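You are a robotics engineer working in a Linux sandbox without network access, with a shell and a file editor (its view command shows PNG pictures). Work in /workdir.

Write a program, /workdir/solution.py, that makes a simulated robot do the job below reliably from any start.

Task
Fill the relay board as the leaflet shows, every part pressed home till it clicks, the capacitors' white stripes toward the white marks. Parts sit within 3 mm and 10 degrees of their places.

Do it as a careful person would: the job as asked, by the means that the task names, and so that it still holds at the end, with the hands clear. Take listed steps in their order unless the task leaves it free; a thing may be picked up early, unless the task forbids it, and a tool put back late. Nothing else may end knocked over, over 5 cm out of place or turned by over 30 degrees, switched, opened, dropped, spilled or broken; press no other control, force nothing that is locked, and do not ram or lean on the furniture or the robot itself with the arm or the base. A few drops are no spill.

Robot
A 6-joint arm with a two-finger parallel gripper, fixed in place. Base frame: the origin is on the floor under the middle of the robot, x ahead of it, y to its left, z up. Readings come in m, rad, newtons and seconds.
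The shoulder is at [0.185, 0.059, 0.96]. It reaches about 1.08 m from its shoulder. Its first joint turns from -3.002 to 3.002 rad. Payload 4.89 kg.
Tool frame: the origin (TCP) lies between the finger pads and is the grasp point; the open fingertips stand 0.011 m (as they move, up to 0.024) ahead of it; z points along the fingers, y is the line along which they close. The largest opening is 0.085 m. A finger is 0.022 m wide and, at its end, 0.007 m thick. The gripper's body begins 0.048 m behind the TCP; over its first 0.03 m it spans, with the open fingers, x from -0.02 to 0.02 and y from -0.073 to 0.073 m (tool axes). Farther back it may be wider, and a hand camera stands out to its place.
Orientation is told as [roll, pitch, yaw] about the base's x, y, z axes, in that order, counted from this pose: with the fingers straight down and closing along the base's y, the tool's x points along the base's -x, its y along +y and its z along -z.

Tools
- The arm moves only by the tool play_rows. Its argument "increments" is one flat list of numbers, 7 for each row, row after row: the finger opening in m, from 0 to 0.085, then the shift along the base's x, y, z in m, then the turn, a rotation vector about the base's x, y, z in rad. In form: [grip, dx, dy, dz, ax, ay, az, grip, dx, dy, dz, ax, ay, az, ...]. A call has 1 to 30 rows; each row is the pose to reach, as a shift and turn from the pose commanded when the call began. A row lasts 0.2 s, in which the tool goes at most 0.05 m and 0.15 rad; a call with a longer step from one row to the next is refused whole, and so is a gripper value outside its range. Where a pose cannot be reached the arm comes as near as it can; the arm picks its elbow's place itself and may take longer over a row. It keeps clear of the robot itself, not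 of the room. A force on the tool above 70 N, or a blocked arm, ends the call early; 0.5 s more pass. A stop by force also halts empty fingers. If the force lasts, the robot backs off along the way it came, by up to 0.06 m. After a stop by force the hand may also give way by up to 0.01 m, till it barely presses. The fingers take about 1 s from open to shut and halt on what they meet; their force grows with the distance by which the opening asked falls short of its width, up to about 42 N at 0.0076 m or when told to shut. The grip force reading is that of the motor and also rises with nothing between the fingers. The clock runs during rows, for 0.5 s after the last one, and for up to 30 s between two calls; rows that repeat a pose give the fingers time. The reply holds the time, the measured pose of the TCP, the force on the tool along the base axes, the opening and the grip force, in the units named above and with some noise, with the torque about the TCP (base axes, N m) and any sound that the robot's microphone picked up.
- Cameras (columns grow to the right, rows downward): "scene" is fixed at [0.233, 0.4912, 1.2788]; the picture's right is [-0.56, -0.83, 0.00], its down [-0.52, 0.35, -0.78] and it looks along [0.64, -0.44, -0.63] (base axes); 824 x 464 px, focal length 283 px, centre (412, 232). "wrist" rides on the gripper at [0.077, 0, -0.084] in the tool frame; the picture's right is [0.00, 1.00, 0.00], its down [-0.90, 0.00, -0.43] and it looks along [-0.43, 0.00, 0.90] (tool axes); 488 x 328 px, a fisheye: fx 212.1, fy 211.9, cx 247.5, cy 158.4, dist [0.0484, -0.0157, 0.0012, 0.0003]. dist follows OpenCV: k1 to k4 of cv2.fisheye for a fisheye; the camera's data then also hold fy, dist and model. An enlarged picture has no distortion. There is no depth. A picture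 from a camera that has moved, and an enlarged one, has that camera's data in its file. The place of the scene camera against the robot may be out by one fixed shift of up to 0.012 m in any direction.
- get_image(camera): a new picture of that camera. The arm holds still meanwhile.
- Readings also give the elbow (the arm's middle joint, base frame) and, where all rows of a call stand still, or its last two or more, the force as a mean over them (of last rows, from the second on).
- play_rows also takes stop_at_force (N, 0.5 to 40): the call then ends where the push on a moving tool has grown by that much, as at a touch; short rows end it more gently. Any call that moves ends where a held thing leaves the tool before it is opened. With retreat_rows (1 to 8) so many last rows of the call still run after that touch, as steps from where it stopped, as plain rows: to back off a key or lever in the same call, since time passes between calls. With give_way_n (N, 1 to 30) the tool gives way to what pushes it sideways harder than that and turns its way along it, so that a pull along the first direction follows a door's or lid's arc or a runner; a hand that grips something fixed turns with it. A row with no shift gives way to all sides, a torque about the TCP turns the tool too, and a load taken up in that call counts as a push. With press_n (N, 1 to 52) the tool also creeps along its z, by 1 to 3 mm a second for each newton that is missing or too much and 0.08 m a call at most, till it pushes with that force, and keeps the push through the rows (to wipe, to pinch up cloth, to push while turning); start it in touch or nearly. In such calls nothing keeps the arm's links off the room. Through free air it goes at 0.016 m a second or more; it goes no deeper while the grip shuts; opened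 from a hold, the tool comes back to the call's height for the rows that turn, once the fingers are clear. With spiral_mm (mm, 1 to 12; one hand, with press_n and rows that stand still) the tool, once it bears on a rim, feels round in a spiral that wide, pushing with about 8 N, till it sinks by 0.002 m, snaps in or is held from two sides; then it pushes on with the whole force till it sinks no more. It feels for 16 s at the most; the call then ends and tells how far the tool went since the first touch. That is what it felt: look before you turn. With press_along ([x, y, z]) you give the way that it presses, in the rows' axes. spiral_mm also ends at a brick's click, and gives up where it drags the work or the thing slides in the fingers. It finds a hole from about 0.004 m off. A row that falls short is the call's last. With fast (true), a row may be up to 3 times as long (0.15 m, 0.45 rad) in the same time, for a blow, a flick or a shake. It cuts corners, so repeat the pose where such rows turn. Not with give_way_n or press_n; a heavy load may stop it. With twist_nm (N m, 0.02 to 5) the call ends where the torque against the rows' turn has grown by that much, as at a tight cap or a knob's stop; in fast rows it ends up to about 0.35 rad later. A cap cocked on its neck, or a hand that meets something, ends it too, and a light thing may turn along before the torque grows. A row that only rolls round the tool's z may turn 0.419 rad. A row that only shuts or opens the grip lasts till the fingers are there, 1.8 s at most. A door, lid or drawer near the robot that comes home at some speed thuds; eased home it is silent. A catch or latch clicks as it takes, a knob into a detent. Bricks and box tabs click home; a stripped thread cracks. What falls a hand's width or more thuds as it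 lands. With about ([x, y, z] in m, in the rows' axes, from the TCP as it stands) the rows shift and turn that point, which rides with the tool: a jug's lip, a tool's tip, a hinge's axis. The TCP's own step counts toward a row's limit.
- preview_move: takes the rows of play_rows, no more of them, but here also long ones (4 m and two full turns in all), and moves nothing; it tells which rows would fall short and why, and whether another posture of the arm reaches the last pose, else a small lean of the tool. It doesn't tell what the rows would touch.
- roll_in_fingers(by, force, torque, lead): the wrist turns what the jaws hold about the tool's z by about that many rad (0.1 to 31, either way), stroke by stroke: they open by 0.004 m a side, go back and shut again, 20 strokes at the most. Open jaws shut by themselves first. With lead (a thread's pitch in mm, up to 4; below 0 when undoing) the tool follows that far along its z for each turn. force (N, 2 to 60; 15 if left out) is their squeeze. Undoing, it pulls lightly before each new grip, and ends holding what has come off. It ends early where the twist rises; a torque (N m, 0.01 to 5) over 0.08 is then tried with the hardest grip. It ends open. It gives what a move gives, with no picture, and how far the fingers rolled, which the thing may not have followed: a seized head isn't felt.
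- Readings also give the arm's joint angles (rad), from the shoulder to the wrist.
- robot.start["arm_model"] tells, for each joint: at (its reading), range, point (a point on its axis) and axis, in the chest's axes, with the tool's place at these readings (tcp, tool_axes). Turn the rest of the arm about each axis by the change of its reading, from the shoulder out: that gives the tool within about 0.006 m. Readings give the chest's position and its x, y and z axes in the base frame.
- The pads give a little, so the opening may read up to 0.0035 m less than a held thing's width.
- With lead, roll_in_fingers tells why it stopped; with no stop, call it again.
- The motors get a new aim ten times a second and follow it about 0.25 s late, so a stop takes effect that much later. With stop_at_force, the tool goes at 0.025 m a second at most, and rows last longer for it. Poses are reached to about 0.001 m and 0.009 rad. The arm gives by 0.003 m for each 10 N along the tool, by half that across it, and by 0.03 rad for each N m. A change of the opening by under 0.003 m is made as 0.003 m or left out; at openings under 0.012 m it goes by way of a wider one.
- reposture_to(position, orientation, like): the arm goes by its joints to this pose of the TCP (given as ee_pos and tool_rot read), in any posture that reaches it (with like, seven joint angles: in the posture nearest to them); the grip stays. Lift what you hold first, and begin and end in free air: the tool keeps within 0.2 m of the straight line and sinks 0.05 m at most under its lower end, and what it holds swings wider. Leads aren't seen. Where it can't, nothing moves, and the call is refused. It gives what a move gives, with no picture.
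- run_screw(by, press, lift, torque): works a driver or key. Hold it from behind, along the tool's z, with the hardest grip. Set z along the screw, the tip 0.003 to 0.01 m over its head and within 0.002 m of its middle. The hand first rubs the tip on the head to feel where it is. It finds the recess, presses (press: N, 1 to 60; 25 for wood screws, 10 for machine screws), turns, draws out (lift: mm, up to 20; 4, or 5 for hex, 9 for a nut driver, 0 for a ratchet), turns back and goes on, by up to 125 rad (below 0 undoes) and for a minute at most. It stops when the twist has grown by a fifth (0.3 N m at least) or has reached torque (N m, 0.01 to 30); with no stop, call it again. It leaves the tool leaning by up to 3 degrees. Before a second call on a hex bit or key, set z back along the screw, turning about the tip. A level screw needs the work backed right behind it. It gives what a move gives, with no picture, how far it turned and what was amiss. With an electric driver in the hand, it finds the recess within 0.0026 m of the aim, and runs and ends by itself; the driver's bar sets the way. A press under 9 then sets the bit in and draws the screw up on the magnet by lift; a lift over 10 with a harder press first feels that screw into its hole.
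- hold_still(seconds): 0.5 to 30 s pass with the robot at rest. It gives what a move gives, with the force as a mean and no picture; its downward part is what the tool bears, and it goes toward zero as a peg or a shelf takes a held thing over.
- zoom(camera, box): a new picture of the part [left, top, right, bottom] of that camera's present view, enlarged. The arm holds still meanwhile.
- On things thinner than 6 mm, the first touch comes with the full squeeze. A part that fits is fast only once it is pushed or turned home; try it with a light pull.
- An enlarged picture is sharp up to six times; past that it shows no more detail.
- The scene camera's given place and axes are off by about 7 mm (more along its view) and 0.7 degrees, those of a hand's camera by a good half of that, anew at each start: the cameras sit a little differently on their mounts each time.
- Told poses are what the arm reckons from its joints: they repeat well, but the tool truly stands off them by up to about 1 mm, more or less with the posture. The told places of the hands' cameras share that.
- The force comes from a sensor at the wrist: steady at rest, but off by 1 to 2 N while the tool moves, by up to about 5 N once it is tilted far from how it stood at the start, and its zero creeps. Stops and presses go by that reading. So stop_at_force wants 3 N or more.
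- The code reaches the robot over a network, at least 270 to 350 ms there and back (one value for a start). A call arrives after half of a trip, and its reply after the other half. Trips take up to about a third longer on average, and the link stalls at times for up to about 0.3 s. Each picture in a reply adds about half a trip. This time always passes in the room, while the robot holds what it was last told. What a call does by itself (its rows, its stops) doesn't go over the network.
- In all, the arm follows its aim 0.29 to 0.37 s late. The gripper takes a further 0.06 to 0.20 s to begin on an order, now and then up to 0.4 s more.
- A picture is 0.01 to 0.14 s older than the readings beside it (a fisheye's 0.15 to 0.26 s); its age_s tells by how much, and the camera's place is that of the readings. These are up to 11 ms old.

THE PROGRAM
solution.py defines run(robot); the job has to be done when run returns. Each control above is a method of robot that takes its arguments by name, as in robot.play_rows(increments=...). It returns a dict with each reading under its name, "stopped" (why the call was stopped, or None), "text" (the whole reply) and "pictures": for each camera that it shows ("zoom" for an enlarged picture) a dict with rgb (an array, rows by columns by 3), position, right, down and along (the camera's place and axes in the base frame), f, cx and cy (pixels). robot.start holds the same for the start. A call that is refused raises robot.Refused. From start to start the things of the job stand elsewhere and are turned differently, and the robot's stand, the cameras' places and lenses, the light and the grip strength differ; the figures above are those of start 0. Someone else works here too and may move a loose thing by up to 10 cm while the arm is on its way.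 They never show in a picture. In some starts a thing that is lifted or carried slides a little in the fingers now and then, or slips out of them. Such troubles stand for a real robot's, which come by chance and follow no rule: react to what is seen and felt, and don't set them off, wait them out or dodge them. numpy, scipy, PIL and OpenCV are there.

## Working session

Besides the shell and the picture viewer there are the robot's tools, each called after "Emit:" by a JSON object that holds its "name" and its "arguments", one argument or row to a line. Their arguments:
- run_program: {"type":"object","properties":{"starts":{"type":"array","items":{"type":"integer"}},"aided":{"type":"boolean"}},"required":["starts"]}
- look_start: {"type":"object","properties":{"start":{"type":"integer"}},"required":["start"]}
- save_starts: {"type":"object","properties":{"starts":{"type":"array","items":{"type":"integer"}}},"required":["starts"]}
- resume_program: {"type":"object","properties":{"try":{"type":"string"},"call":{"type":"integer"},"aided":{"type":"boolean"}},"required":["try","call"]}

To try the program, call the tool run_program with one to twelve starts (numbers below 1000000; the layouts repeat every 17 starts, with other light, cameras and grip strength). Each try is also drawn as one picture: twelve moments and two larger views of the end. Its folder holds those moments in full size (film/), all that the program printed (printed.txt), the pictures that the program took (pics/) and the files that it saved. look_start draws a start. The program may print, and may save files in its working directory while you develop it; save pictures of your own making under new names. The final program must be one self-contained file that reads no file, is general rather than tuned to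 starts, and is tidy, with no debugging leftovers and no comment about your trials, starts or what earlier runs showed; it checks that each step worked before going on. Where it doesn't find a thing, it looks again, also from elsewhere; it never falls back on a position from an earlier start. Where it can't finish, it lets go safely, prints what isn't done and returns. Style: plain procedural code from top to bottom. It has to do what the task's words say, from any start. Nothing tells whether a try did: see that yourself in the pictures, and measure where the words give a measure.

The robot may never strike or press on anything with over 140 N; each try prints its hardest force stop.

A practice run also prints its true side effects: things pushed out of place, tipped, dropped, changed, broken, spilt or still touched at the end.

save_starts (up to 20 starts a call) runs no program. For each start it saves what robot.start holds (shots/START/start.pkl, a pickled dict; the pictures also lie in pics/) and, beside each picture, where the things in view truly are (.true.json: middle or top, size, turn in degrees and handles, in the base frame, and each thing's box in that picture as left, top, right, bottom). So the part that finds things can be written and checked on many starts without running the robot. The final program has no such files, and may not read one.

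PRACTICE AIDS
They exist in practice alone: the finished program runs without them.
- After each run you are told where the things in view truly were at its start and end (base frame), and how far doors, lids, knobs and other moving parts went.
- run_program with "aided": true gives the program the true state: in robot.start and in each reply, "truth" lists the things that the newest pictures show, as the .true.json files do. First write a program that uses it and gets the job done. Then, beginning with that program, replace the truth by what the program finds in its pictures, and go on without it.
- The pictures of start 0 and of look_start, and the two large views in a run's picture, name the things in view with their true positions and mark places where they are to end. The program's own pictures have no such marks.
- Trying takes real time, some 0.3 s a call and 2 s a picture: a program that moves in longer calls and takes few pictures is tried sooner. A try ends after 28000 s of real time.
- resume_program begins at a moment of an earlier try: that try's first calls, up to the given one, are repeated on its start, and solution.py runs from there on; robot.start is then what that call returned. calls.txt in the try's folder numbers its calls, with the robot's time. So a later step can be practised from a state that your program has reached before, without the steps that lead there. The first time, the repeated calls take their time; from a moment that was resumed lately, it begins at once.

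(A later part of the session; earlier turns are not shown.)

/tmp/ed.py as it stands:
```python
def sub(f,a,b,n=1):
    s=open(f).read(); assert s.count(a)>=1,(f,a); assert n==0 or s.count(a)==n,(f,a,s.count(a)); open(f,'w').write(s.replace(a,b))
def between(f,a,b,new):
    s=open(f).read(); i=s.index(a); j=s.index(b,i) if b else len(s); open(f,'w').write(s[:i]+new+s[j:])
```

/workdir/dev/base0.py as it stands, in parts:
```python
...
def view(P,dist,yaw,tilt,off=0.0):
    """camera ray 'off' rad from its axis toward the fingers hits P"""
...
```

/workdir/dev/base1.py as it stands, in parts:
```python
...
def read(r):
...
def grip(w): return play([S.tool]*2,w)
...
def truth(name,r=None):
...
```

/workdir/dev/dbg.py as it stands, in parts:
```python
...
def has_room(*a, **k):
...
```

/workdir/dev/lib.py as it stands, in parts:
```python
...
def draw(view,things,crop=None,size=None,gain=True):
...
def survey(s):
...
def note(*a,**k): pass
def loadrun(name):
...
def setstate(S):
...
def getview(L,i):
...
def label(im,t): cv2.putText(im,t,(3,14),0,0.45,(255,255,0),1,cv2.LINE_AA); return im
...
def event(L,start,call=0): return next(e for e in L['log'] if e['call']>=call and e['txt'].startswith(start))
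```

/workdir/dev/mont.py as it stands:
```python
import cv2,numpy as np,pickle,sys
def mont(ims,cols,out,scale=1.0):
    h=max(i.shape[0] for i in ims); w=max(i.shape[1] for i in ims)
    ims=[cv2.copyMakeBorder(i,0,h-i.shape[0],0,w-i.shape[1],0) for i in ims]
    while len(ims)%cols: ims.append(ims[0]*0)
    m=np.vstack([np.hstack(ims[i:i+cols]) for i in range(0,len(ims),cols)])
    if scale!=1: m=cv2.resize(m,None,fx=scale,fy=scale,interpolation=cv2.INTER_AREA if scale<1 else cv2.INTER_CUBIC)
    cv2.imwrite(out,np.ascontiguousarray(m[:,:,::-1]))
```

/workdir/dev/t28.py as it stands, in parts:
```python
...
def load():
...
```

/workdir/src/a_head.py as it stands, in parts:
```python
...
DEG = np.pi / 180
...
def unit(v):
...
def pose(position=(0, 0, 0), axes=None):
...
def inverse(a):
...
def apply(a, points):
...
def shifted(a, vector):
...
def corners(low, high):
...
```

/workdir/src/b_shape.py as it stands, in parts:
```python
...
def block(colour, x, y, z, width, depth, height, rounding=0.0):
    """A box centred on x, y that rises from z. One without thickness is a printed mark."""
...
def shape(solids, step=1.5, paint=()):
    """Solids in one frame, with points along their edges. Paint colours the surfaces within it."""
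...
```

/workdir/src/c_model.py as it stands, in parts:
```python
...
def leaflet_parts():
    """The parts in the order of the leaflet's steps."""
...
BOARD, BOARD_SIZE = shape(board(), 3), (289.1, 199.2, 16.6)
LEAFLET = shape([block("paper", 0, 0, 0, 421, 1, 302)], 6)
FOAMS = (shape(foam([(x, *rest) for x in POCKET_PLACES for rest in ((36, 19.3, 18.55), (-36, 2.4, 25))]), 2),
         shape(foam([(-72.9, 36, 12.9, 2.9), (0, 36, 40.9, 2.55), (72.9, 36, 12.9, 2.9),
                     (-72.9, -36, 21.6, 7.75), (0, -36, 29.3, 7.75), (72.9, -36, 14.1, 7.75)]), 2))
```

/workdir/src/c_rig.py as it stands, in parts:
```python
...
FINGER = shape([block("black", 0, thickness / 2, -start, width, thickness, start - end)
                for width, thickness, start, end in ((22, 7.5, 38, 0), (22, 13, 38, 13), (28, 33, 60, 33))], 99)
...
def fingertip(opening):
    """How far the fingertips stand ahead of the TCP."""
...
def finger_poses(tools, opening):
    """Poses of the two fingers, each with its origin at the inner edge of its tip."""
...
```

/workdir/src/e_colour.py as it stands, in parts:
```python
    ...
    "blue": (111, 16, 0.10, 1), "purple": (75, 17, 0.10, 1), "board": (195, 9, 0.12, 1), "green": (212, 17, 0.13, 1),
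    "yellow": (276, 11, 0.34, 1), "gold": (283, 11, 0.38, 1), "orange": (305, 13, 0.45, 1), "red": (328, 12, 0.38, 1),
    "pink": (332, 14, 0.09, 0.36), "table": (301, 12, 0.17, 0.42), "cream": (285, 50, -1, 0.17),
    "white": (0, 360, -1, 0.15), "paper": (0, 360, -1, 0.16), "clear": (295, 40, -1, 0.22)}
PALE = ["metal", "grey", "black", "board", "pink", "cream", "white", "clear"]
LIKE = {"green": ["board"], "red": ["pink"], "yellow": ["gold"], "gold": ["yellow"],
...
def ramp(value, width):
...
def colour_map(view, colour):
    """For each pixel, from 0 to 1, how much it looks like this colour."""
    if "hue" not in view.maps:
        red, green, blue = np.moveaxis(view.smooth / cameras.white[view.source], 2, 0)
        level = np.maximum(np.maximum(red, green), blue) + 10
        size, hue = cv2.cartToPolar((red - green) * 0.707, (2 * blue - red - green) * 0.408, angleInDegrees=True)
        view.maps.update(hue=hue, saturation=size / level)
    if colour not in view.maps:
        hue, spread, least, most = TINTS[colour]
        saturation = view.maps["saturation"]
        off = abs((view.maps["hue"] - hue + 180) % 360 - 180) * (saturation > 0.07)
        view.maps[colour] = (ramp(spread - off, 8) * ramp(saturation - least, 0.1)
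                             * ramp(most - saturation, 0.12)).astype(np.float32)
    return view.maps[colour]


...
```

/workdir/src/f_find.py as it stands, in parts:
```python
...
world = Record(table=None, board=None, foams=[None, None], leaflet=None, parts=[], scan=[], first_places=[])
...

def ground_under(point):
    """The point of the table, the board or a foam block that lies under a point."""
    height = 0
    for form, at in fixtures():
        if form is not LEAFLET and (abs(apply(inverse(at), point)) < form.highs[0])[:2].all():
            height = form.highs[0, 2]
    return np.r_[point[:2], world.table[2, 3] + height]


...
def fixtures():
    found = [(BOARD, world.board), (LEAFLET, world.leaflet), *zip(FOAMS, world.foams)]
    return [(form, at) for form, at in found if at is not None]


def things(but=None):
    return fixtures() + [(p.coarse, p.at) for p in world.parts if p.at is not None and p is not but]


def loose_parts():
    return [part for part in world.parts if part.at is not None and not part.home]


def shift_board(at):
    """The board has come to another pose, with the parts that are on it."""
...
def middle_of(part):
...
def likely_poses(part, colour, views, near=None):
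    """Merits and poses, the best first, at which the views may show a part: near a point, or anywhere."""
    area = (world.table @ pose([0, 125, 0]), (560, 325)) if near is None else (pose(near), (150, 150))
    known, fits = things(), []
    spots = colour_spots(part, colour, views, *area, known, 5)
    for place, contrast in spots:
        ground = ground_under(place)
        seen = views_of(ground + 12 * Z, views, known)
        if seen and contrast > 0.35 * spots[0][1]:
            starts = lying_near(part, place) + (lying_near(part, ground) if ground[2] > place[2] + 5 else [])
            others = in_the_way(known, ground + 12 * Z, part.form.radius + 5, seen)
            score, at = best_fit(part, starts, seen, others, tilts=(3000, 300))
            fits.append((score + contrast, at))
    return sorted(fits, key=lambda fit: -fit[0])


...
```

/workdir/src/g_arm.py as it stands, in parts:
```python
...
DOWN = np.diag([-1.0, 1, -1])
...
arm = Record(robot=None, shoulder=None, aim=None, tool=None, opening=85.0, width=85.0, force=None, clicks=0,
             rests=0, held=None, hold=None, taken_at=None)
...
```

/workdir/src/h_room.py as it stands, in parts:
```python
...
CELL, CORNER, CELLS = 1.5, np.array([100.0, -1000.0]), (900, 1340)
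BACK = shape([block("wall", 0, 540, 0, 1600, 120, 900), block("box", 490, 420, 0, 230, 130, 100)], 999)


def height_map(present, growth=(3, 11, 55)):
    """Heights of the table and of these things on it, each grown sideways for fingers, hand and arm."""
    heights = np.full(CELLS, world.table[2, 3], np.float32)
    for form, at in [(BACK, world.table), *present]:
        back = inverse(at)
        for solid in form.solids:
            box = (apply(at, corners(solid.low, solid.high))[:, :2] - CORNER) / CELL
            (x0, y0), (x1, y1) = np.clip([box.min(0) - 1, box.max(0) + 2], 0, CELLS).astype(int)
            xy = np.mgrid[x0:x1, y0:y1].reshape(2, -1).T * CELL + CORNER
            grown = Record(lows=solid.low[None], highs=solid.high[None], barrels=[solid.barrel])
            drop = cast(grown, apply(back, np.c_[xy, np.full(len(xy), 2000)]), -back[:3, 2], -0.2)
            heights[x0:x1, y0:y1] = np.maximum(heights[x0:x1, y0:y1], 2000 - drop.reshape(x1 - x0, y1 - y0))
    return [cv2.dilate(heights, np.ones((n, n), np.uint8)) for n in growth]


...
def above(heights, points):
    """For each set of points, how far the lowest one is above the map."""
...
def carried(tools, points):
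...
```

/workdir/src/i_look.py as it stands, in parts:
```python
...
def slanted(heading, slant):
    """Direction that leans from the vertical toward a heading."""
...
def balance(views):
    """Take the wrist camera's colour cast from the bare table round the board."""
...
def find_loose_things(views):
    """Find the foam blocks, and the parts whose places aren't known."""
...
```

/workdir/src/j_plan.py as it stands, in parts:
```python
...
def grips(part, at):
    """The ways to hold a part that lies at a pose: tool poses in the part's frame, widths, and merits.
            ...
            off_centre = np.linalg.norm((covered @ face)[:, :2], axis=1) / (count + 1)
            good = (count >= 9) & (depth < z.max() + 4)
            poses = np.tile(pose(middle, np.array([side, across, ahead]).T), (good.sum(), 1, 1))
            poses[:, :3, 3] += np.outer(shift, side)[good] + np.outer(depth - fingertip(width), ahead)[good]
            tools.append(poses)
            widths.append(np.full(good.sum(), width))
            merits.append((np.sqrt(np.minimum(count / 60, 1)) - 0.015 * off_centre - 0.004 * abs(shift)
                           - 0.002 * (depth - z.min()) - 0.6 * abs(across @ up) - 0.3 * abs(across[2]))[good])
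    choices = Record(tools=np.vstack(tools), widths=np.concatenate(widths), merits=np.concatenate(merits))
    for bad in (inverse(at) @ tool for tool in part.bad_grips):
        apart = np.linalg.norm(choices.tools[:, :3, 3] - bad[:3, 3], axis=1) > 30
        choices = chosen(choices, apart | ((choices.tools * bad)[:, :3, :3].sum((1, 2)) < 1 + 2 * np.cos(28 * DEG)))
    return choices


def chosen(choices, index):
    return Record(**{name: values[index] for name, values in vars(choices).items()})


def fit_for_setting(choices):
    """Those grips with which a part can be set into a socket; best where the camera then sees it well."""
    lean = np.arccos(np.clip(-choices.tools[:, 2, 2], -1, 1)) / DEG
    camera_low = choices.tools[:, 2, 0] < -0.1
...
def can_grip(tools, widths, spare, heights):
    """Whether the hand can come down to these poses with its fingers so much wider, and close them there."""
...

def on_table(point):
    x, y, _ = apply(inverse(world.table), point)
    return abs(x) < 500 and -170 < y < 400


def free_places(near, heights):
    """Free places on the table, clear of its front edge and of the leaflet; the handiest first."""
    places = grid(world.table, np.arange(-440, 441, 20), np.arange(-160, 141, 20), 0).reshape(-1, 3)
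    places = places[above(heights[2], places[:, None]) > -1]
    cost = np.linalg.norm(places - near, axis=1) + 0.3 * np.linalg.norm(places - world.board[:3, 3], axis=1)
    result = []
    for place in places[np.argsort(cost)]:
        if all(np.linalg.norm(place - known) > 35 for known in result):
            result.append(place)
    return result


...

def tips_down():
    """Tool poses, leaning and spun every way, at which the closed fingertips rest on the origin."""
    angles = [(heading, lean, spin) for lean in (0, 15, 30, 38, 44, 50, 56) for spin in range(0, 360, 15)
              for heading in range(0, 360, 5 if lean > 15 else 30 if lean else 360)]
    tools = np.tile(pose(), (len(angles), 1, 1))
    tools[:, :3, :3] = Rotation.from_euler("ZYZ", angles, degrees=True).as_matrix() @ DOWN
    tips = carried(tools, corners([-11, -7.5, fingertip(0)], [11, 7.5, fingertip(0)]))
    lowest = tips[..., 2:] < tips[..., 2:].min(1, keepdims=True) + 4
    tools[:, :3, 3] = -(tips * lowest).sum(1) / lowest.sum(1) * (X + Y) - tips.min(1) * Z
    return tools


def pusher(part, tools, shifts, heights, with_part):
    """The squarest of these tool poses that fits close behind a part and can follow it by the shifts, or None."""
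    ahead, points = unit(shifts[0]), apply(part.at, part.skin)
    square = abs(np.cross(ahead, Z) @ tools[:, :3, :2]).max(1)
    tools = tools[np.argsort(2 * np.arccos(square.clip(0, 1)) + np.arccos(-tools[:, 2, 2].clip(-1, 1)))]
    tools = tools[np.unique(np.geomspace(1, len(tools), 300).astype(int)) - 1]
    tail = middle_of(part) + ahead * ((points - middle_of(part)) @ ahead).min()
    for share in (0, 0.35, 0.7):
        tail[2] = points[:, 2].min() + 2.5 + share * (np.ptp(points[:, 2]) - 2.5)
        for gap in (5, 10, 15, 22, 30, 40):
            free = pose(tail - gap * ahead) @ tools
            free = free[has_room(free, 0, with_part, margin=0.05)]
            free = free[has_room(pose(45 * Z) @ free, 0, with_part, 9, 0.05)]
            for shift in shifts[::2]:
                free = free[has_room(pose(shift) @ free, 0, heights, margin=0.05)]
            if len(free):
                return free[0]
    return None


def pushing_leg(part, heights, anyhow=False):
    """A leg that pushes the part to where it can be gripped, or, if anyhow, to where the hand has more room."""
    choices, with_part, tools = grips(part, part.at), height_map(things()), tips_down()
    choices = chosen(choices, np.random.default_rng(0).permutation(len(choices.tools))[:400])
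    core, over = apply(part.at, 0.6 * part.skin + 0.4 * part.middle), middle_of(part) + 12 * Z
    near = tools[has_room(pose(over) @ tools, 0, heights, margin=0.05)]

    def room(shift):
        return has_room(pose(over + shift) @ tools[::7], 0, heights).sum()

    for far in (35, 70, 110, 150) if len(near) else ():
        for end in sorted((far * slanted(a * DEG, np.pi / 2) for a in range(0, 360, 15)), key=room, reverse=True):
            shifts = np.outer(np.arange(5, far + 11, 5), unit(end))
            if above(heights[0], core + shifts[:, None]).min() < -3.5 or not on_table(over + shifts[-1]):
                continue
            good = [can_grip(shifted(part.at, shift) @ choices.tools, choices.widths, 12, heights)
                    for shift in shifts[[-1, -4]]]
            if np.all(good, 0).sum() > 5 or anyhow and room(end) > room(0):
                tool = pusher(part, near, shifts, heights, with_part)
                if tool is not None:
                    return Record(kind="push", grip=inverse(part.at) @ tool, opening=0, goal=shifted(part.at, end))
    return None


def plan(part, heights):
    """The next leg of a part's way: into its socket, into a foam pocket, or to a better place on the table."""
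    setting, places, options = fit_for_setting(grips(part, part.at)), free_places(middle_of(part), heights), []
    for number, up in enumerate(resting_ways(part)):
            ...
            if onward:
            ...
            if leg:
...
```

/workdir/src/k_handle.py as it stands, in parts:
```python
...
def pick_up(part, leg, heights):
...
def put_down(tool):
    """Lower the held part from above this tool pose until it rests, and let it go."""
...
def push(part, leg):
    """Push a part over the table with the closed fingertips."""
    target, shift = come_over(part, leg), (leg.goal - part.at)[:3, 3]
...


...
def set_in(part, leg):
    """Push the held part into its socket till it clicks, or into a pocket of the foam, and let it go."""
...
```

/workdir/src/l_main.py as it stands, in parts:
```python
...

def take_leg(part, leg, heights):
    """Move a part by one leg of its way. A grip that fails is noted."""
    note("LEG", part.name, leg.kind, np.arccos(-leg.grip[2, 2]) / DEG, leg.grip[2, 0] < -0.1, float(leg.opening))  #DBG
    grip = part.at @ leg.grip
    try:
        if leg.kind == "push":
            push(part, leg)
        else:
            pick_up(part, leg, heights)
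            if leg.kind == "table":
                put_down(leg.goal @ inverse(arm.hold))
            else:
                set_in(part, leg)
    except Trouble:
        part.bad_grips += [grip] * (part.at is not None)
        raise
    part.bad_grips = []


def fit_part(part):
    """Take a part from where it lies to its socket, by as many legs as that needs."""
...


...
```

View /workdir/v/a.png

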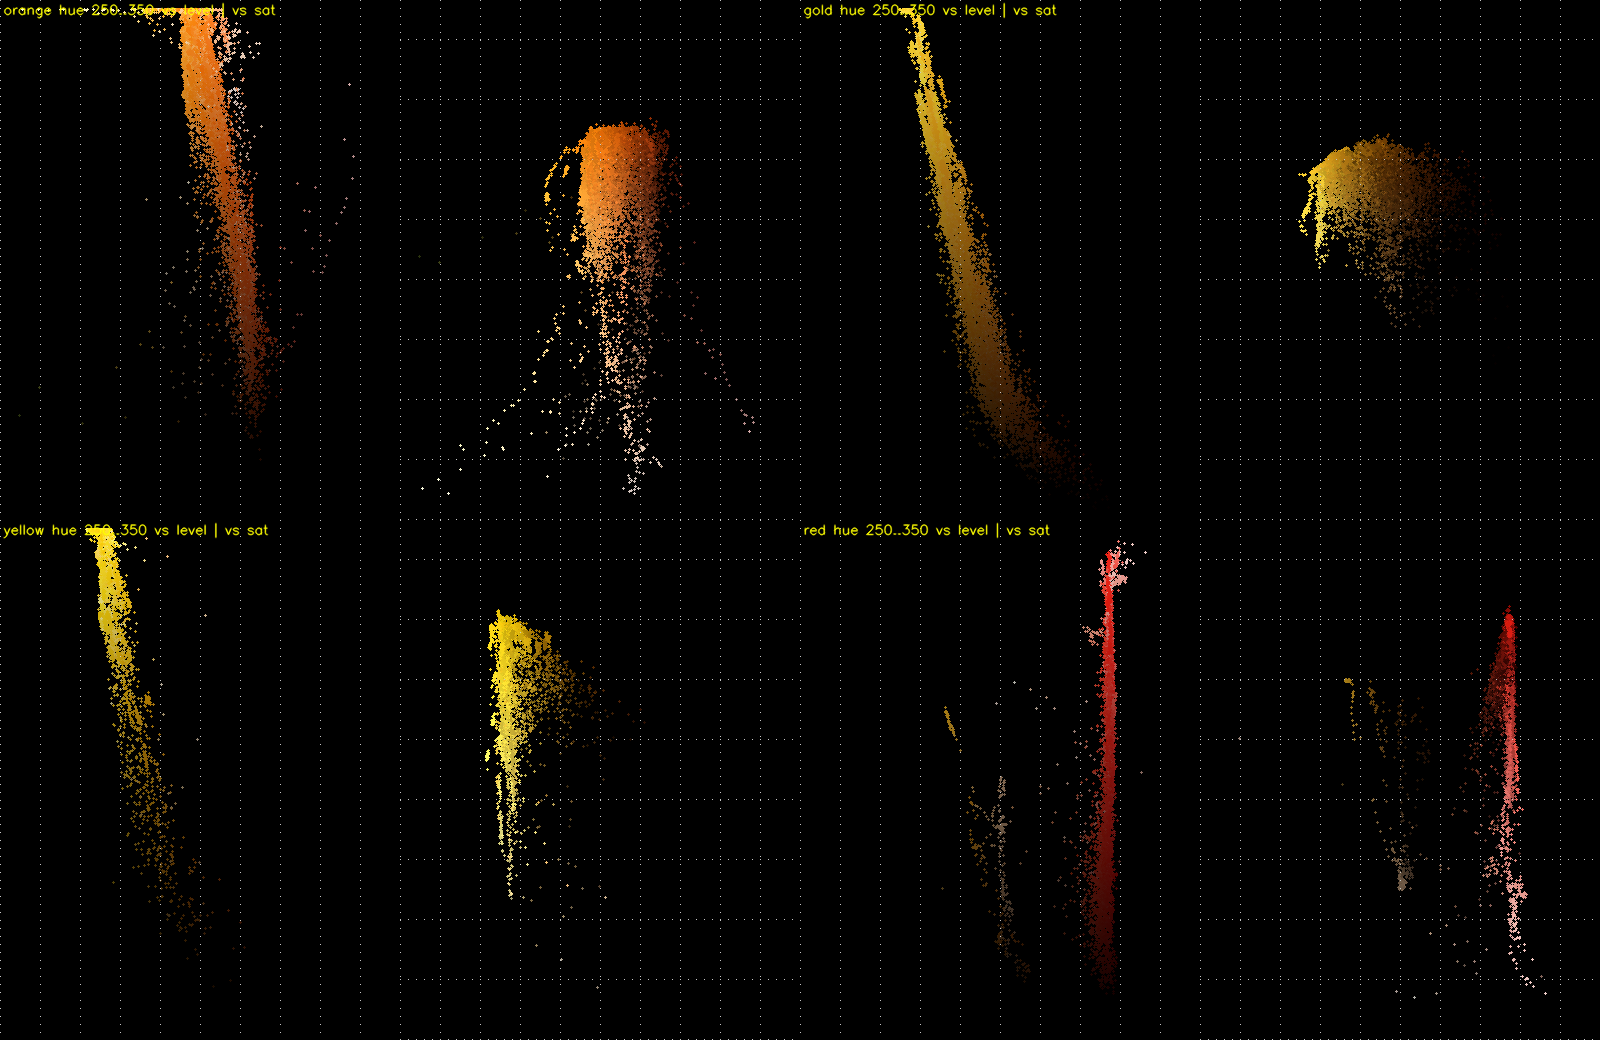

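```bash
cd /workdir; export OMP_NUM_THREADS=1 OPENBLAS_NUM_THREADS=1; cp -r src old/src_020; cat > /tmp/e.py <<'EOF'
exec(open('dev/ed.py').read())
sub('src/e_colour.py', '''    "yellow": (276, 11, 0.34, 1), "gold": (283, 11, 0.38, 1), "orange": (305, 13, 0.45, 1), "red": (328, 12, 0.38, 1),
''', '''    "yellow": (283, 10, 0.34, 1), "gold": (290, 10, 0.38, 1), "orange": (308, 11, 0.42, 1), "red": (328, 11, 0.36, 1),
''')
sub('src/e_colour.py', '''    """For each pixel, from 0 to 1, how much it looks like this colour."""
''', '''    """For each pixel, from 0 to 1, how much it looks like this colour. Warm colours look yellower where bright."""
''')
sub('src/e_colour.py', '''        view.maps.update(hue=hue, saturation=size / level)
''', '''        drift = 0.09 * (level - 160) + 6 * ramp(view.smooth[..., 0] - 249, 8)
        view.maps.update(hue=hue, warm=hue + drift, saturation=size / level)
''')
sub('src/e_colour.py', '''        saturation = view.maps["saturation"]
        off = abs((view.maps["hue"] - hue + 180) % 360 - 180) * (saturation > 0.07)
''', '''        saturation, seen = view.maps["saturation"], view.maps["warm" if colour in WARM else "hue"]
        off = abs((seen - hue + 180) % 360 - 180) * (saturation > 0.07)
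''')
sub('src/e_colour.py', 'PALE = [', 'WARM = ["yellow", "gold", "orange"]\nPALE = [')
sub('src/h_room.py', '''BACK = shape([block("wall", 0, 540, 0, 1600, 120, 900), block("box", 490, 420, 0, 230, 130, 100)], 999)
''', '')
sub('src/h_room.py', "[(BACK, world.table), *present]", "[(WALL, world.table), *present]")
sub('src/c_model.py', 'LEAFLET = shape(', '''WALL = shape([block("wall", 0, 498, 0, 1800, 200, 900), block("wall", 0, 460, 560, 1800, 200, 340)], 999)
CARTON = shape([block("paper", 480, 335, 0, 185, 120, 85)], 999)
LEAFLET = shape(''')
sub('src/f_find.py', '''    found = [(BOARD, world.board), (LEAFLET, world.leaflet), *zip(FOAMS, world.foams)]
''', '''    found = [(BOARD, world.board), *zip(FOAMS, world.foams), (LEAFLET, world.leaflet), (CARTON, world.table)]
''')
sub('src/f_find.py', '''    for form, at in fixtures():
        if form is not LEAFLET and (abs(''', '''    for form, at in [(BOARD, world.board), *zip(FOAMS, world.foams)]:
        if at is not None and (abs(''')
between('src/f_find.py', 'def things(but=None):', 'def loose_parts', '''def things(but=None):
    """Shapes and poses of all that is known to be on the table, but for one part and what it was mistaken for."""
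    parts = [part for part in world.parts if part.at is not None and part is not but]
    if but is not None and but.at is not None:
        parts = [part for part in parts if part.home or np.linalg.norm(middle_of(part) - middle_of(but)) > 12]
    return fixtures() + [(part.coarse, part.at) for part in parts]


''')
sub('src/f_find.py', "area = (world.table @ pose([0, 125, 0]), (560, 325))", "area = (world.table @ pose([0, 90, 0]), (590, 290))")
sub('src/f_find.py', "        if seen and contrast > 0.35 * spots[0][1]:", "        if seen and contrast > 0.35 * spots[0][1] and on_table(place, 0):")
between('src/j_plan.py', 'def on_table(point):', 'def free_places', '')
sub('src/j_plan.py', "not on_table(over + shifts[-1])", "not on_table(over + shifts[-1], 40)")
sub('src/f_find.py', 'def ground_under(point):', '''def on_table(point, margin):
    x, y, _ = apply(inverse(world.table), point)
    return abs(x) < 600 - margin and -200 + margin < y < 385 - margin


def ground_under(point):''')
EOF
python3 /tmp/e.py; python3 dev/t55.py | head -4 | cut -c1-150; cat dev/t4.py | head -20; cat > dev/t56.py <<'EOF'
exec(open('dev/lib.py').read())
# survey regression: argv gain, names...
TR=pickle.load(open('dev/truth.pkl','rb'))
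NAMES={'cream timer module':'timer','clear fuse cover':'fuse cover','purple capacitor':'capacitor','two-way terminal plug':'2-way plug','three-way terminal plug':'3-way plug','four-way terminal plug':'4-way plug','gold heat sink':'heat sink','small red knob':'red knob','small white knob':'white knob'}
gain=float(sys.argv[1])
for name in sys.argv[2:]:
    t0=time.time()
    if '_' in name:
        L=loadrun(name); setstate(event(L,'survey')['state']); V=[getview(L,i) for i in range(10)]; s=int(name.split('start')[1])%17
        world.parts=leaflet_parts(); world.foams=[None,None]
    else: s=int(name); V,C=survey(s)
    for v in V: v.smooth=np.minimum(v.smooth*gain,255); v.maps={}
    if gain!=1: balance(V)
    find_loose_things(V); msg=[]
    T=[(NAMES.get(t['name'],t['name']),np.array(t['centre'])*1e3,t) for t in TR[s]]
    for p in world.parts:
        if p.at is None: msg.append(f'MISSING {p.name}'); continue
        c=apply(p.at,p.form.middle); d=[np.linalg.norm(c-q) for n,q,t in T if n==p.name]
        if d and min(d)>9: msg.append(f'{p.name} off {min(d):.0f}')
    print(name,f'{time.time()-t0:.0f}s','; '.join(msg),end=' | ',flush=True)
print()
EOF
(python3 dev/t56.py 1 $(seq 0 11) > /tmp/a.txt 2>&1 &  python3 dev/t56.py 1 12 13 14 15 16 019_start26 020_start{18,19,20,34} > /tmp/b.txt 2>&1; wait); cat /tmp/a.txt /tmp/b.txt
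```

```text
orange scan [0.41 0.83 0.84 0.97] 020_start20 | orange close [0.76 0.81 0.86 0.94] 019_start6 | 
gold scan [0.96 0.98 0.98 0.99] 016_start12 | gold close [0.87 0.88 0.91 0.93] 019_start26 | 
yellow scan [0.63 0.69 0.77 0.99] 016_start0 | yellow close [0.75 0.8  0.89 0.98] 016_start0 | 
red scan [0.24 0.75 0.86 0.99] 019_start26 | red close [0.81 0.97 0.98 0.98] 020_start16 | 
from lib import *
TR=pickle.load(open('dev/truth.pkl','rb')); BB=pickle.load(open('dev/boards.pkl','rb'))
NAMES={'clear fuse cover':'fuse cover','gold heat sink':'heat sink','purple capacitor':'capacitor','cream timer module':'timer','two-way terminal plug':'2-way plug','three-way terminal plug':'3-way plug','four-way terminal plug':'4-way plug','small red knob':'red knob','small white knob':'white knob'}
PARTS={p.name:p for p in leaflet_parts()}
def setup(s):
    b,err,white=BB[s]; cameras.white['wrist']=white; V=tiles(s)
    for v in V: v.camera=v.told@err
    return b,V
if __name__=='__main__':
    L=pickle.load(open('runs/005_start0/log.pkl','rb')); P0=pickle.load(open('dev/parts0.pkl','rb')); cameras.white['wrist']=BB[0][2]; err=nudged(np.eye(4),CAL0); ims=[]
    for tag,name in (('relay','blue relay'),('fuse','red fuse'),('timer','timer'),('cap','capacitor'),('plug4','4-way plug'),('sink','heat sink'),('knob','white knob'),('cover','fuse cover')):
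        V=[mkview(p,err) for p in L if p['tag']==tag]; part=PARTS[name]; ref=P0[tag][1]
        for pair in ((1,2),(-1,-2),(0,1),(0,-1)):
            t0=time.time(); W=[V[i] for i in pair]; c=apply(ref,part.middle); c[2]=740; c[:2]+=np.random.randn(2)*2.5
            at,sc,lead=search(part,c,W); w=min(same_ways(part),key=lambda w:angle(at@w,ref))
            print(f'{name:12s}',pair,twist_between(ref,at@w)*[1,1,1,57,57,57],f'score {sc:.2f} lead {lead:.2f} sup {edge_support(part.form,at,W)[0]:.2f} {time.time()-t0:.1f}s')
0 35s orange relay off 11 | 1 32s  | 2 27s blue relay off 10 | 3 31s capacitor off 15 | 4 29s blue relay off 12 | 5 31s orange relay off 15 | 6 29s  | 7 27s orange relay off 15 | 8 28s green fuse off 14 | 9 23s capacitor off 9 | 10 25s orange relay off 13 | 11 23s capacitor off 12 | 
12 36s  | 13 29s orange relay off 13; blue relay off 12 | 14 24s  | 15 27s blue relay off 12; orange relay off 12 | 16 30s  | 019_start26 27s  | 020_start18 33s  | 020_start19 26s blue relay off 12 | 020_start20 26s  | 020_start34 26s  | 
```

```bash
cd /workdir; export OMP_NUM_THREADS=1 OPENBLAS_NUM_THREADS=1; sed -i 's/min(d)>9/min(d)>19/; s/print(name,f.*/print(name,"; ".join(msg),end=" | ",flush=True)/' dev/t56.py; (python3 dev/t56.py 1.25 0 1 3 5 6 9 10 12 15 019_start26 020_start{19,20,34} > /tmp/a.txt 2>&1 &  python3 dev/t56.py 0.65 2 3 4 7 8 9 11 12 13 14 16 020_start{18,20} > /tmp/b.txt 2>&1; wait); cat /tmp/a.txt /tmp/b.txt; grep -E "LEG|TROUBLE|LOOK|shoved|push touch" runs/020_start5/log.txt | sed -n '7,75p' | cut -c1-110
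```

```text
0  | 1  | 3 MISSING orange relay | 5  | 6  | 9  | 10  | 12  | 15  | 019_start26  | 020_start19  | 020_start20 orange relay off 634; MISSING orange relay; heat sink off 668 | 020_start34  | 
2  | 3 MISSING orange relay | 4  | 7  | 8  | 9  | 11  | 12  | 13  | 14  | 16  | 020_start18  | 020_start20 MISSING orange relay; MISSING orange relay; heat sink off 668 | 
153 LEG fuse cover aside 0.00 False 0.00
166 LEG yellow fuse push 69.83 False 0.00
169 push touch False -0.12 [0.50 1.10 -0.30]
170 shoved False [-20.49 35.30 -0.52] [0.40 0.50 -0.10]
177 LEG yellow fuse push 69.82 False 0.00
180 push touch False 0.18 [0.00 0.80 -0.60]
181 shoved False [-21.04 35.67 -0.62] [0.20 0.20 -0.40]
188 LEG yellow fuse push 68.59 False 0.00
191 push touch False -0.09 [0.20 1.00 -0.70]
192 shoved False [-20.18 35.62 0.51] [-0.10 -0.30 0.30]
199 LEG yellow fuse push 69.92 False 0.00
202 push touch False -0.42 [0.40 0.50 -0.60]
203 shoved False [-20.65 35.90 0.38] [-1.70 -0.70 2.30]
210 LEG yellow fuse push 70.00 False 0.00
213 push touch False -0.02 [0.60 0.70 -0.30]
214 shoved False [-20.87 35.49 -0.02] [-0.30 0.10 1.00]
221 LEG yellow fuse push 70.22 False 0.00
224 push touch False 0.15 [0.20 0.10 0.10]
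225 shoved False [-58.01 100.39 0.05] [0.10 0.20 -0.10]
227 TROUBLE yellow fuse no way to its socket was found 
245 LEG yellow fuse push 70.06 False 0.00
248 push touch False -0.02 [0.00 0.20 -0.20]
249 shoved False [-20.66 35.64 -0.42] [0.40 0.30 -0.30]
256 LEG yellow fuse push 69.96 False 0.00
259 push touch False -0.12 [0.10 1.00 -0.40]
260 shoved False [-20.75 35.47 -0.02] [-0.20 0.00 1.70]
267 LEG yellow fuse push 70.25 True 0.00
269 push touch False -0.12 [0.80 0.60 -0.20]
270 shoved False [-28.93 29.15 -0.22] [1.00 0.40 -0.60]
278 LEG yellow fuse push 70.31 False 0.00
281 push touch False 0.38 [0.60 0.70 -0.50]
282 shoved False [-29.25 29.30 -0.22] [0.40 0.90 -0.30]
289 LEG yellow fuse push 70.51 False 0.00
292 push touch False -0.12 [0.50 0.50 -0.10]
293 shoved False [-82.08 81.82 0.08] [0.20 0.20 -0.60]
310 LEG yellow fuse push 68.89 False 0.00
313 push touch False 0.31 [0.60 0.60 -0.70]
314 shoved False [-81.66 81.84 0.31] [0.50 0.30 -0.90]
331 LEG yellow fuse push 68.92 False 0.00
334 push touch False -0.39 [0.00 0.40 -0.10]
335 shoved False [-82.35 81.63 0.11] [0.50 0.70 -0.70]
337 TROUBLE yellow fuse no way to its socket was found 
354 LEG yellow fuse push 60.04 True 0.00
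356 push touch False -0.04 [-0.50 0.60 -0.70]
357 shoved False [-35.39 -19.83 1.66] [1.70 2.10 3.00]
365 LEG yellow fuse table 78.77 True 45.83
373 TROUBLE yellow fuse the fingers didn't close on it 
380 LEG green fuse socket 55.00 False 41.00
398 LEG red fuse table 90.00 False 44.90
412 LEG red fuse socket 50.00 False 41.00
430 LEG blue fuse socket 50.00 False 41.00
443 LOOK AGAIN
469 LEG yellow fuse push 75.00 True 0.00
471 push touch False -0.06 [0.00 0.40 -0.40]
472 shoved False [-111.74 29.94 0.24] [0.30 1.20 -0.60]
491 LEG yellow fuse push 76.02 True 0.00
493 push touch False 0.54 [0.30 0.50 -0.70]
494 shoved False [-111.82 29.85 0.04] [0.70 0.30 -0.90]
513 LEG yellow fuse push 74.29 False 0.00
516 push touch False -0.16 [-0.10 0.50 -0.20]
517 shoved False [-115.76 0.44 0.24] [0.20 0.10 -1.10]
537 LEG yellow fuse push 74.40 False 0.00
540 push touch False 0.04 [-0.40 0.90 -0.50]
541 shoved False [-115.61 -0.13 -0.66] [0.10 0.40 -0.90]
561 LEG yellow fuse push 75.60 False 0.00
564 push touch False -0.46 [-0.50 0.60 -0.30]
565 shoved False [-115.82 -0.06 -0.06] [-0.30 0.70 -0.90]
585 LEG yellow fuse push 78.83 True 0.00
587 push touch False -0.06 [0.30 0.20 -0.80]
```

```bash
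cd /workdir; export OMP_NUM_THREADS=1 OPENBLAS_NUM_THREADS=1; cat > dev/t57.py <<'EOF'
exec(open('dev/lib.py').read())
import importlib
L=loadrun(sys.argv[1]); E=[e for e in L['log'] if e['txt'].startswith('LEG yellow')]
for e in E[:int(sys.argv[2])]:
    setstate(e['state']); p=world.parts[4]; T=inverse(world.table)@p.at; print(e['call'],e['txt'][16:30],apply(T,p.middle).round(1),'pins',(-T[:3,2]).round(2))
ims=[]
for c in map(int,sys.argv[3:]):
    e=event(L,'LEG yellow',c); setstate(e['state']); p=world.parts[4]
    leg=plan(p,height_map(things(but=p))) or pushing_leg(p,height_map(things(but=p)),True)
    T=inverse(world.table)@p.at@leg.grip; print(c,leg.kind,'shift',(inverse(world.table)@(leg.goal-p.at))[:3,3].round(0),'tips',apply(T,corners([-11,-7.5,fingertip(0)],[11,7.5,fingertip(0)]))[::2].round(1).tolist(),'z',T[:3,2])
    v=getview(L,e['nviews']-1); ims.append(label(draw(v,[(p.form,p.at)]+[(FINGER,a) for a in finger_poses(p.at@leg.grip,0)],(middle_of(p),70),500),str(c)))
cv2.imwrite('v/a.png',np.hstack(ims)[...,::-1])
EOF
python3 dev/t57.py 020_start5 18 166 199 267
```

```text
166 push 69.83 Fal [-264.9  280.7    4.5] pins [-0.69  0.73 -0.  ]
177 push 69.82 Fal [-265.9  280.3    4.5] pins [-0.69  0.73 -0.  ]
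188 push 68.59 Fal [-264.7  281.2    4.5] pins [-0.69  0.73 -0.  ]
199 push 69.92 Fal [-265.2  280.4    4.5] pins [-0.69  0.73 -0.  ]
210 push 70.00 Fal [-267.2  279.3    4.5] pins [-0.69  0.72 -0.  ]
221 push 70.22 Fal [-266.6  279.3    5.7] pins [-0.69  0.72  0.  ]
245 push 70.06 Fal [-266.5  279.5    4.5] pins [-0.69  0.72 -0.  ]
256 push 69.96 Fal [-266.2  279.9    4.5] pins [-0.69  0.73 -0.  ]
267 push 70.25 Tru [-265.3  279.9    4.5] pins [-0.69  0.72 -0.  ]
278 push 70.31 Fal [-265.8  279.6    4.5] pins [-0.69  0.72 -0.  ]
289 push 70.51 Fal [-265.9  279.7    4.5] pins [-0.7   0.72 -0.  ]
310 push 68.89 Fal [-266.2  278.9    4.5] pins [-0.69  0.72 -0.  ]
331 push 68.92 Fal [-266.1  278.9    4.5] pins [-0.69  0.72 -0.  ]
354 push 60.04 Tru [-268.   277.2    4.5] pins [-0.7   0.72 -0.  ]
365 table 78.77 Tr [-251.8  252.9    6.2] pins [-0.73  0.68  0.01]
469 push 75.00 Tru [-253.1  258.3    4.5] pins [-0.77  0.64  0.  ]
491 push 76.02 Tru [-253.7  257.6    4.5] pins [-0.79  0.62  0.  ]
513 push 74.29 Fal [-254.6  257.3    4.5] pins [-0.81  0.59  0.  ]
166 push shift [-30. -18.   0.] tips [[-250.5, 301.9, 17.0], [-230.2, 302.0, 25.4], [-246.3, 291.5, 7.0], [-226.0, 291.6, 15.5]] z [ 0.26  0.72 -0.64]
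199 push shift [-30. -18.   0.] tips [[-250.8, 301.6, 17.0], [-230.5, 301.8, 25.4], [-246.6, 291.2, 7.0], [-226.3, 291.4, 15.5]] z [ 0.26  0.72 -0.64]
267 push shift [-25. -25.   0.] tips [[-231.0, 294.0, 15.5], [-251.4, 293.9, 7.0], [-235.2, 304.4, 25.4], [-255.6, 304.3, 17.0]] z [ 0.26  0.72 -0.64]
```

View /workdir/v/a.png

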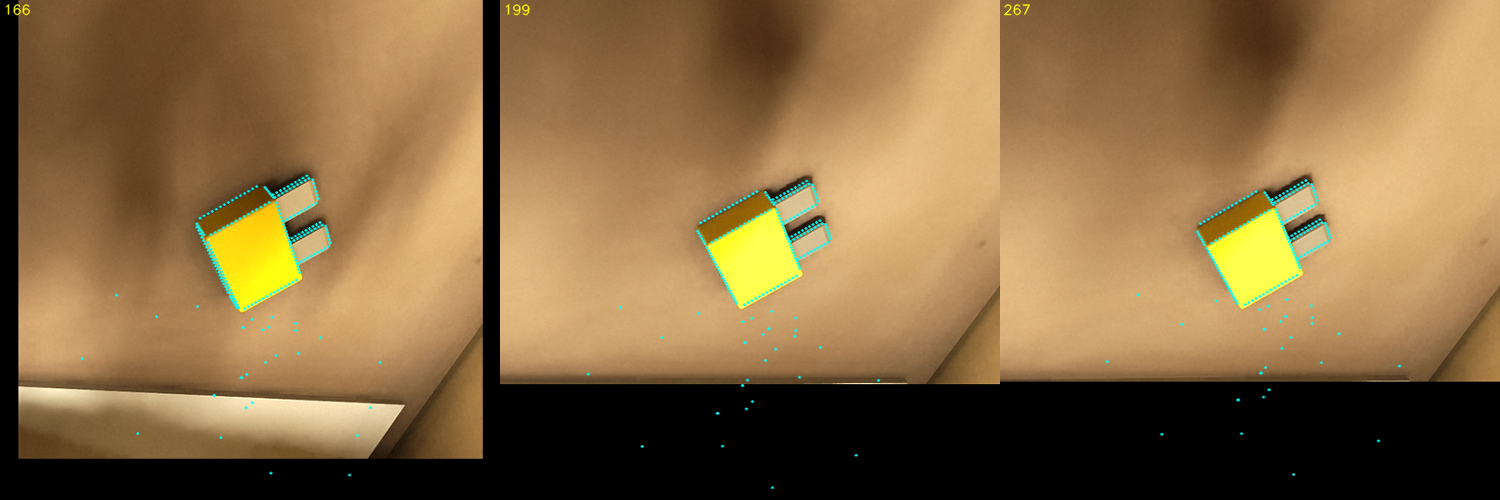

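```bash
cd /workdir; export OMP_NUM_THREADS=1 OPENBLAS_NUM_THREADS=1; cat > /tmp/e.py <<'EOF'
exec(open('dev/ed.py').read())
between('src/j_plan.py', '''    choices = Record(tools=np.vstack(tools), widths=np.concatenate(widths)''', 'def chosen(', '''    choices = Record(tools=np.vstack(tools), widths=np.concatenate(widths), merits=np.concatenate(merits))
    return chosen(choices, untried(part, at @ choices.tools))


def untried(part, tools):
    """Which of these tool poses are unlike those that have been tried on the part in vain."""
    fresh = np.ones(len(tools), bool)
    for tried in part.tried:
        apart = np.linalg.norm(tools[:, :3, 3] - tried[:3, 3], axis=1) > 30
        fresh &= apart | ((tools * tried)[:, :3, :3].sum((1, 2)) < 1 + 2 * np.cos(28 * DEG))
    return fresh


''')
between('src/j_plan.py', 'def tips_down():', 'def plan(', '''def tips_down():
    """Tool poses, leaning and spun every way, and openings with which a fingertip rests on the origin."""
    angles = [(heading, lean, spin) for lean in (0, 15, 30, 38, 44, 50, 56) for spin in range(0, 360, 15)
              for heading in range(0, 360, 5 if lean > 15 else 30 if lean else 360)]
    axes, tools, widths = Rotation.from_euler("ZYZ", angles, degrees=True).as_matrix() @ DOWN, [], []
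    for opening, first, last in ((0, -7.5, 7.5), (85, 42.5, 50), (85, -50, -42.5)):
        poses = np.tile(pose(), (len(axes), 1, 1))
        poses[:, :3, :3] = axes
        tips = carried(poses, corners([-11, first, fingertip(opening)], [11, last, fingertip(opening)]))
        lowest = tips[..., 2:] < tips[..., 2:].min(1, keepdims=True) + 4
        poses[:, :3, 3] = -(tips * lowest).sum(1) / lowest.sum(1) * (X + Y) - tips.min(1) * Z
        tools.append(poses[abs(axes[:, 2, 1] + 0.15 * np.sign(first)) < (0.16 if opening else 2)])
        widths += [opening] * len(tools[-1])
    return Record(tools=np.vstack(tools), widths=np.array(widths))


def pusher(part, hands, shifts, heights, with_part):
    """The squarest of these hands that fits close behind a part and can follow it by the shifts, as a leg."""
    ahead, points = unit(shifts[0]), apply(part.at, part.skin)
    square = abs(np.cross(ahead, Z) @ hands.tools[:, :3, :2]).max(1)
    order = np.argsort(2 * np.arccos(square.clip(0, 1)) + np.arccos(-hands.tools[:, 2, 2].clip(-1, 1)))
    hands = chosen(hands, order[np.unique(np.geomspace(1, len(order), 400).astype(int)) - 1])
    tail = middle_of(part) + ahead * ((points - middle_of(part)) @ ahead).min()
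    for tail[2] in np.arange(points[:, 2].min() + 2.5, points[:, 2].max() - 5, 5):
        for gap in (5, 10, 15, 22, 30, 40):
            free = Record(tools=pose(tail - gap * ahead) @ hands.tools, widths=hands.widths)
            free = chosen(free, untried(part, free.tools) & has_room(free.tools, free.widths, with_part, 0, 0.05))
            free = chosen(free, has_room(pose(45 * Z) @ free.tools, free.widths, with_part, 9, 0.05))
            for shift in shifts[::2]:
                free = chosen(free, has_room(pose(shift) @ free.tools, free.widths, heights, 0, 0.05))
            if len(free.tools):
                return Record(kind="push", grip=inverse(part.at) @ free.tools[0], opening=free.widths[0],
                              goal=shifted(part.at, shifts[-3] + (gap - 5) * ahead))
    return None


def pushing_leg(part, heights, anyhow=False):
    """A leg that pushes the part to where it can be gripped, or, if anyhow, to where the hand has more room."""
    choices, with_part, hands = grips(part, part.at), height_map(things()), tips_down()
    choices = chosen(choices, np.random.default_rng(0).permutation(len(choices.tools))[:400])
    core, over = apply(part.at, 0.6 * part.skin + 0.4 * part.middle), middle_of(part) + 4 * Z
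    lots = np.array_split(np.arange(len(hands.tools)), 20)
    near = np.concatenate([has_room(pose(over) @ hands.tools[i], hands.widths[i], heights, 0, 0.05) for i in lots])

    def room(shift):
        return has_room(pose(over + shift + 8 * Z) @ hands.tools[::11], hands.widths[::11], heights).sum()

    for far in (35, 70, 110, 150) if near.any() else ():
        for end in sorted((far * slanted(a * DEG, np.pi / 2) for a in range(0, 360, 15)), key=room, reverse=True):
            shifts = np.outer(np.arange(5, far + 11, 5), unit(end))
            if above(heights[0], core + shifts[:, None]).min() < -3.5 or not on_table(over + shifts[-1], 40):
                continue
            good = [can_grip(shifted(part.at, shift) @ choices.tools, choices.widths, 12, heights)
                    for shift in shifts[[-1, -4]]]
            if np.all(good, 0).sum() > 5 or anyhow and room(end) > room(0):
                leg = pusher(part, chosen(hands, near), shifts, heights, with_part)
                if leg:
                    return leg
    return None


''')
for f in ('c_model','l_main'): sub(f'src/{f}.py','bad_grips','tried',0)
between('src/l_main.py', 'def take_leg(', 'def fit_part', '''def take_leg(part, leg, heights):
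    """Move a part by one leg of its way. The same isn't tried again until the part has been carried somewhere."""
    note("LEG", part.name, leg.kind, np.arccos(-leg.grip[2, 2]) / DEG, leg.grip[2, 0] < -0.1, float(leg.opening))  #DBG
    part.tried.append(part.at @ leg.grip)
    if leg.kind == "push":
        push(part, leg)
        return
    pick_up(part, leg, heights)
    if leg.kind == "table":
        put_down(leg.goal @ inverse(arm.hold))
    else:
        set_in(part, leg)
    part.tried = []


''')
sub('src/k_handle.py', '"""Push a part over the table with the closed fingertips."""', '"""Push a part over the table with a fingertip."""')
EOF
python3 /tmp/e.py; grep -n "tried" src/i_look.py; cat > dev/t57.py <<'EOF'
exec(open('dev/lib.py').read())
L=loadrun(sys.argv[1]); ims=[]
for c in map(int,sys.argv[2:]):
    e=event(L,'LEG',c); setstate(e['state']); p=next(p for p in world.parts if p.name in e['txt'] and not p.home); p.tried=[]
    for k in range(3):
        t=time.time(); leg=plan(p,height_map(things(but=p))) or pushing_leg(p,height_map(things(but=p)),True)
        if not leg: print(c,None,time.time()-t); break
        T=inverse(world.table)@p.at@leg.grip; print(c,p.name,leg.kind,leg.opening,'shift',(inverse(world.table)@(leg.goal-p.at))[:3,3].round(0),'z',T[:3,2],'y',T[:3,1],f'{time.time()-t:.0f}s')
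        v=getview(L,e['nviews']-1); F=shape(FINGER.solids,2); ims.append(label(draw(v,[(F,a) for a in finger_poses(p.at@leg.grip,leg.opening)],(middle_of(p),80),400),str(c)))
        p.tried.append(p.at@leg.grip)
ims+=[ims[0]*0]*(-len(ims)%3); cv2.imwrite('v/a.png',np.vstack([np.hstack(ims[k:k+3]) for k in range(0,len(ims),3)])[...,::-1])
import resource; print(resource.getrusage(0).ru_maxrss//1024)
EOF
python3 dev/t57.py 020_start5 166 365 469
```

```text
230:    tried = []
233:        if all(distance(at @ pose(part.middle), known) > 15 for known in tried):
234:            tried.append(at @ pose(part.middle))
166 yellow fuse push 0 shift [-45.  -0.   0.] z [ 0.18  0.67 -0.72] y [-0.07  0.74  0.67] 12s
166 yellow fuse push 0 shift [-45.  -0.   0.] z [ 0.18  0.67 -0.72] y [ 0.07 -0.74 -0.67] 11s
166 None 14.855469703674316
365 yellow fuse table 45.83243851657931 shift [ -51. -117.   -2.] z [ 0.32  0.63 -0.71] y [ 0.89 -0.45 -0.01] 3s
365 yellow fuse push 85 shift [   0. -110.    0.] z [-0.    0.69 -0.72] y [ 1.  0. -0.] 7s
365 yellow fuse push 85 shift [  0. -35.   0.] z [-0.05  0.61 -0.79] y [-1.   -0.09  0.  ] 11s
469 yellow fuse push 0 shift [  9. -34.   0.] z [ 0.12  0.68 -0.72] y [-0.13  0.73  0.67] 9s
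469 yellow fuse push 0 shift [  9. -34.   0.] z [ 0.18  0.67 -0.72] y [ 0.07 -0.74 -0.67] 7s
469 None 12.500251054763794
165
```

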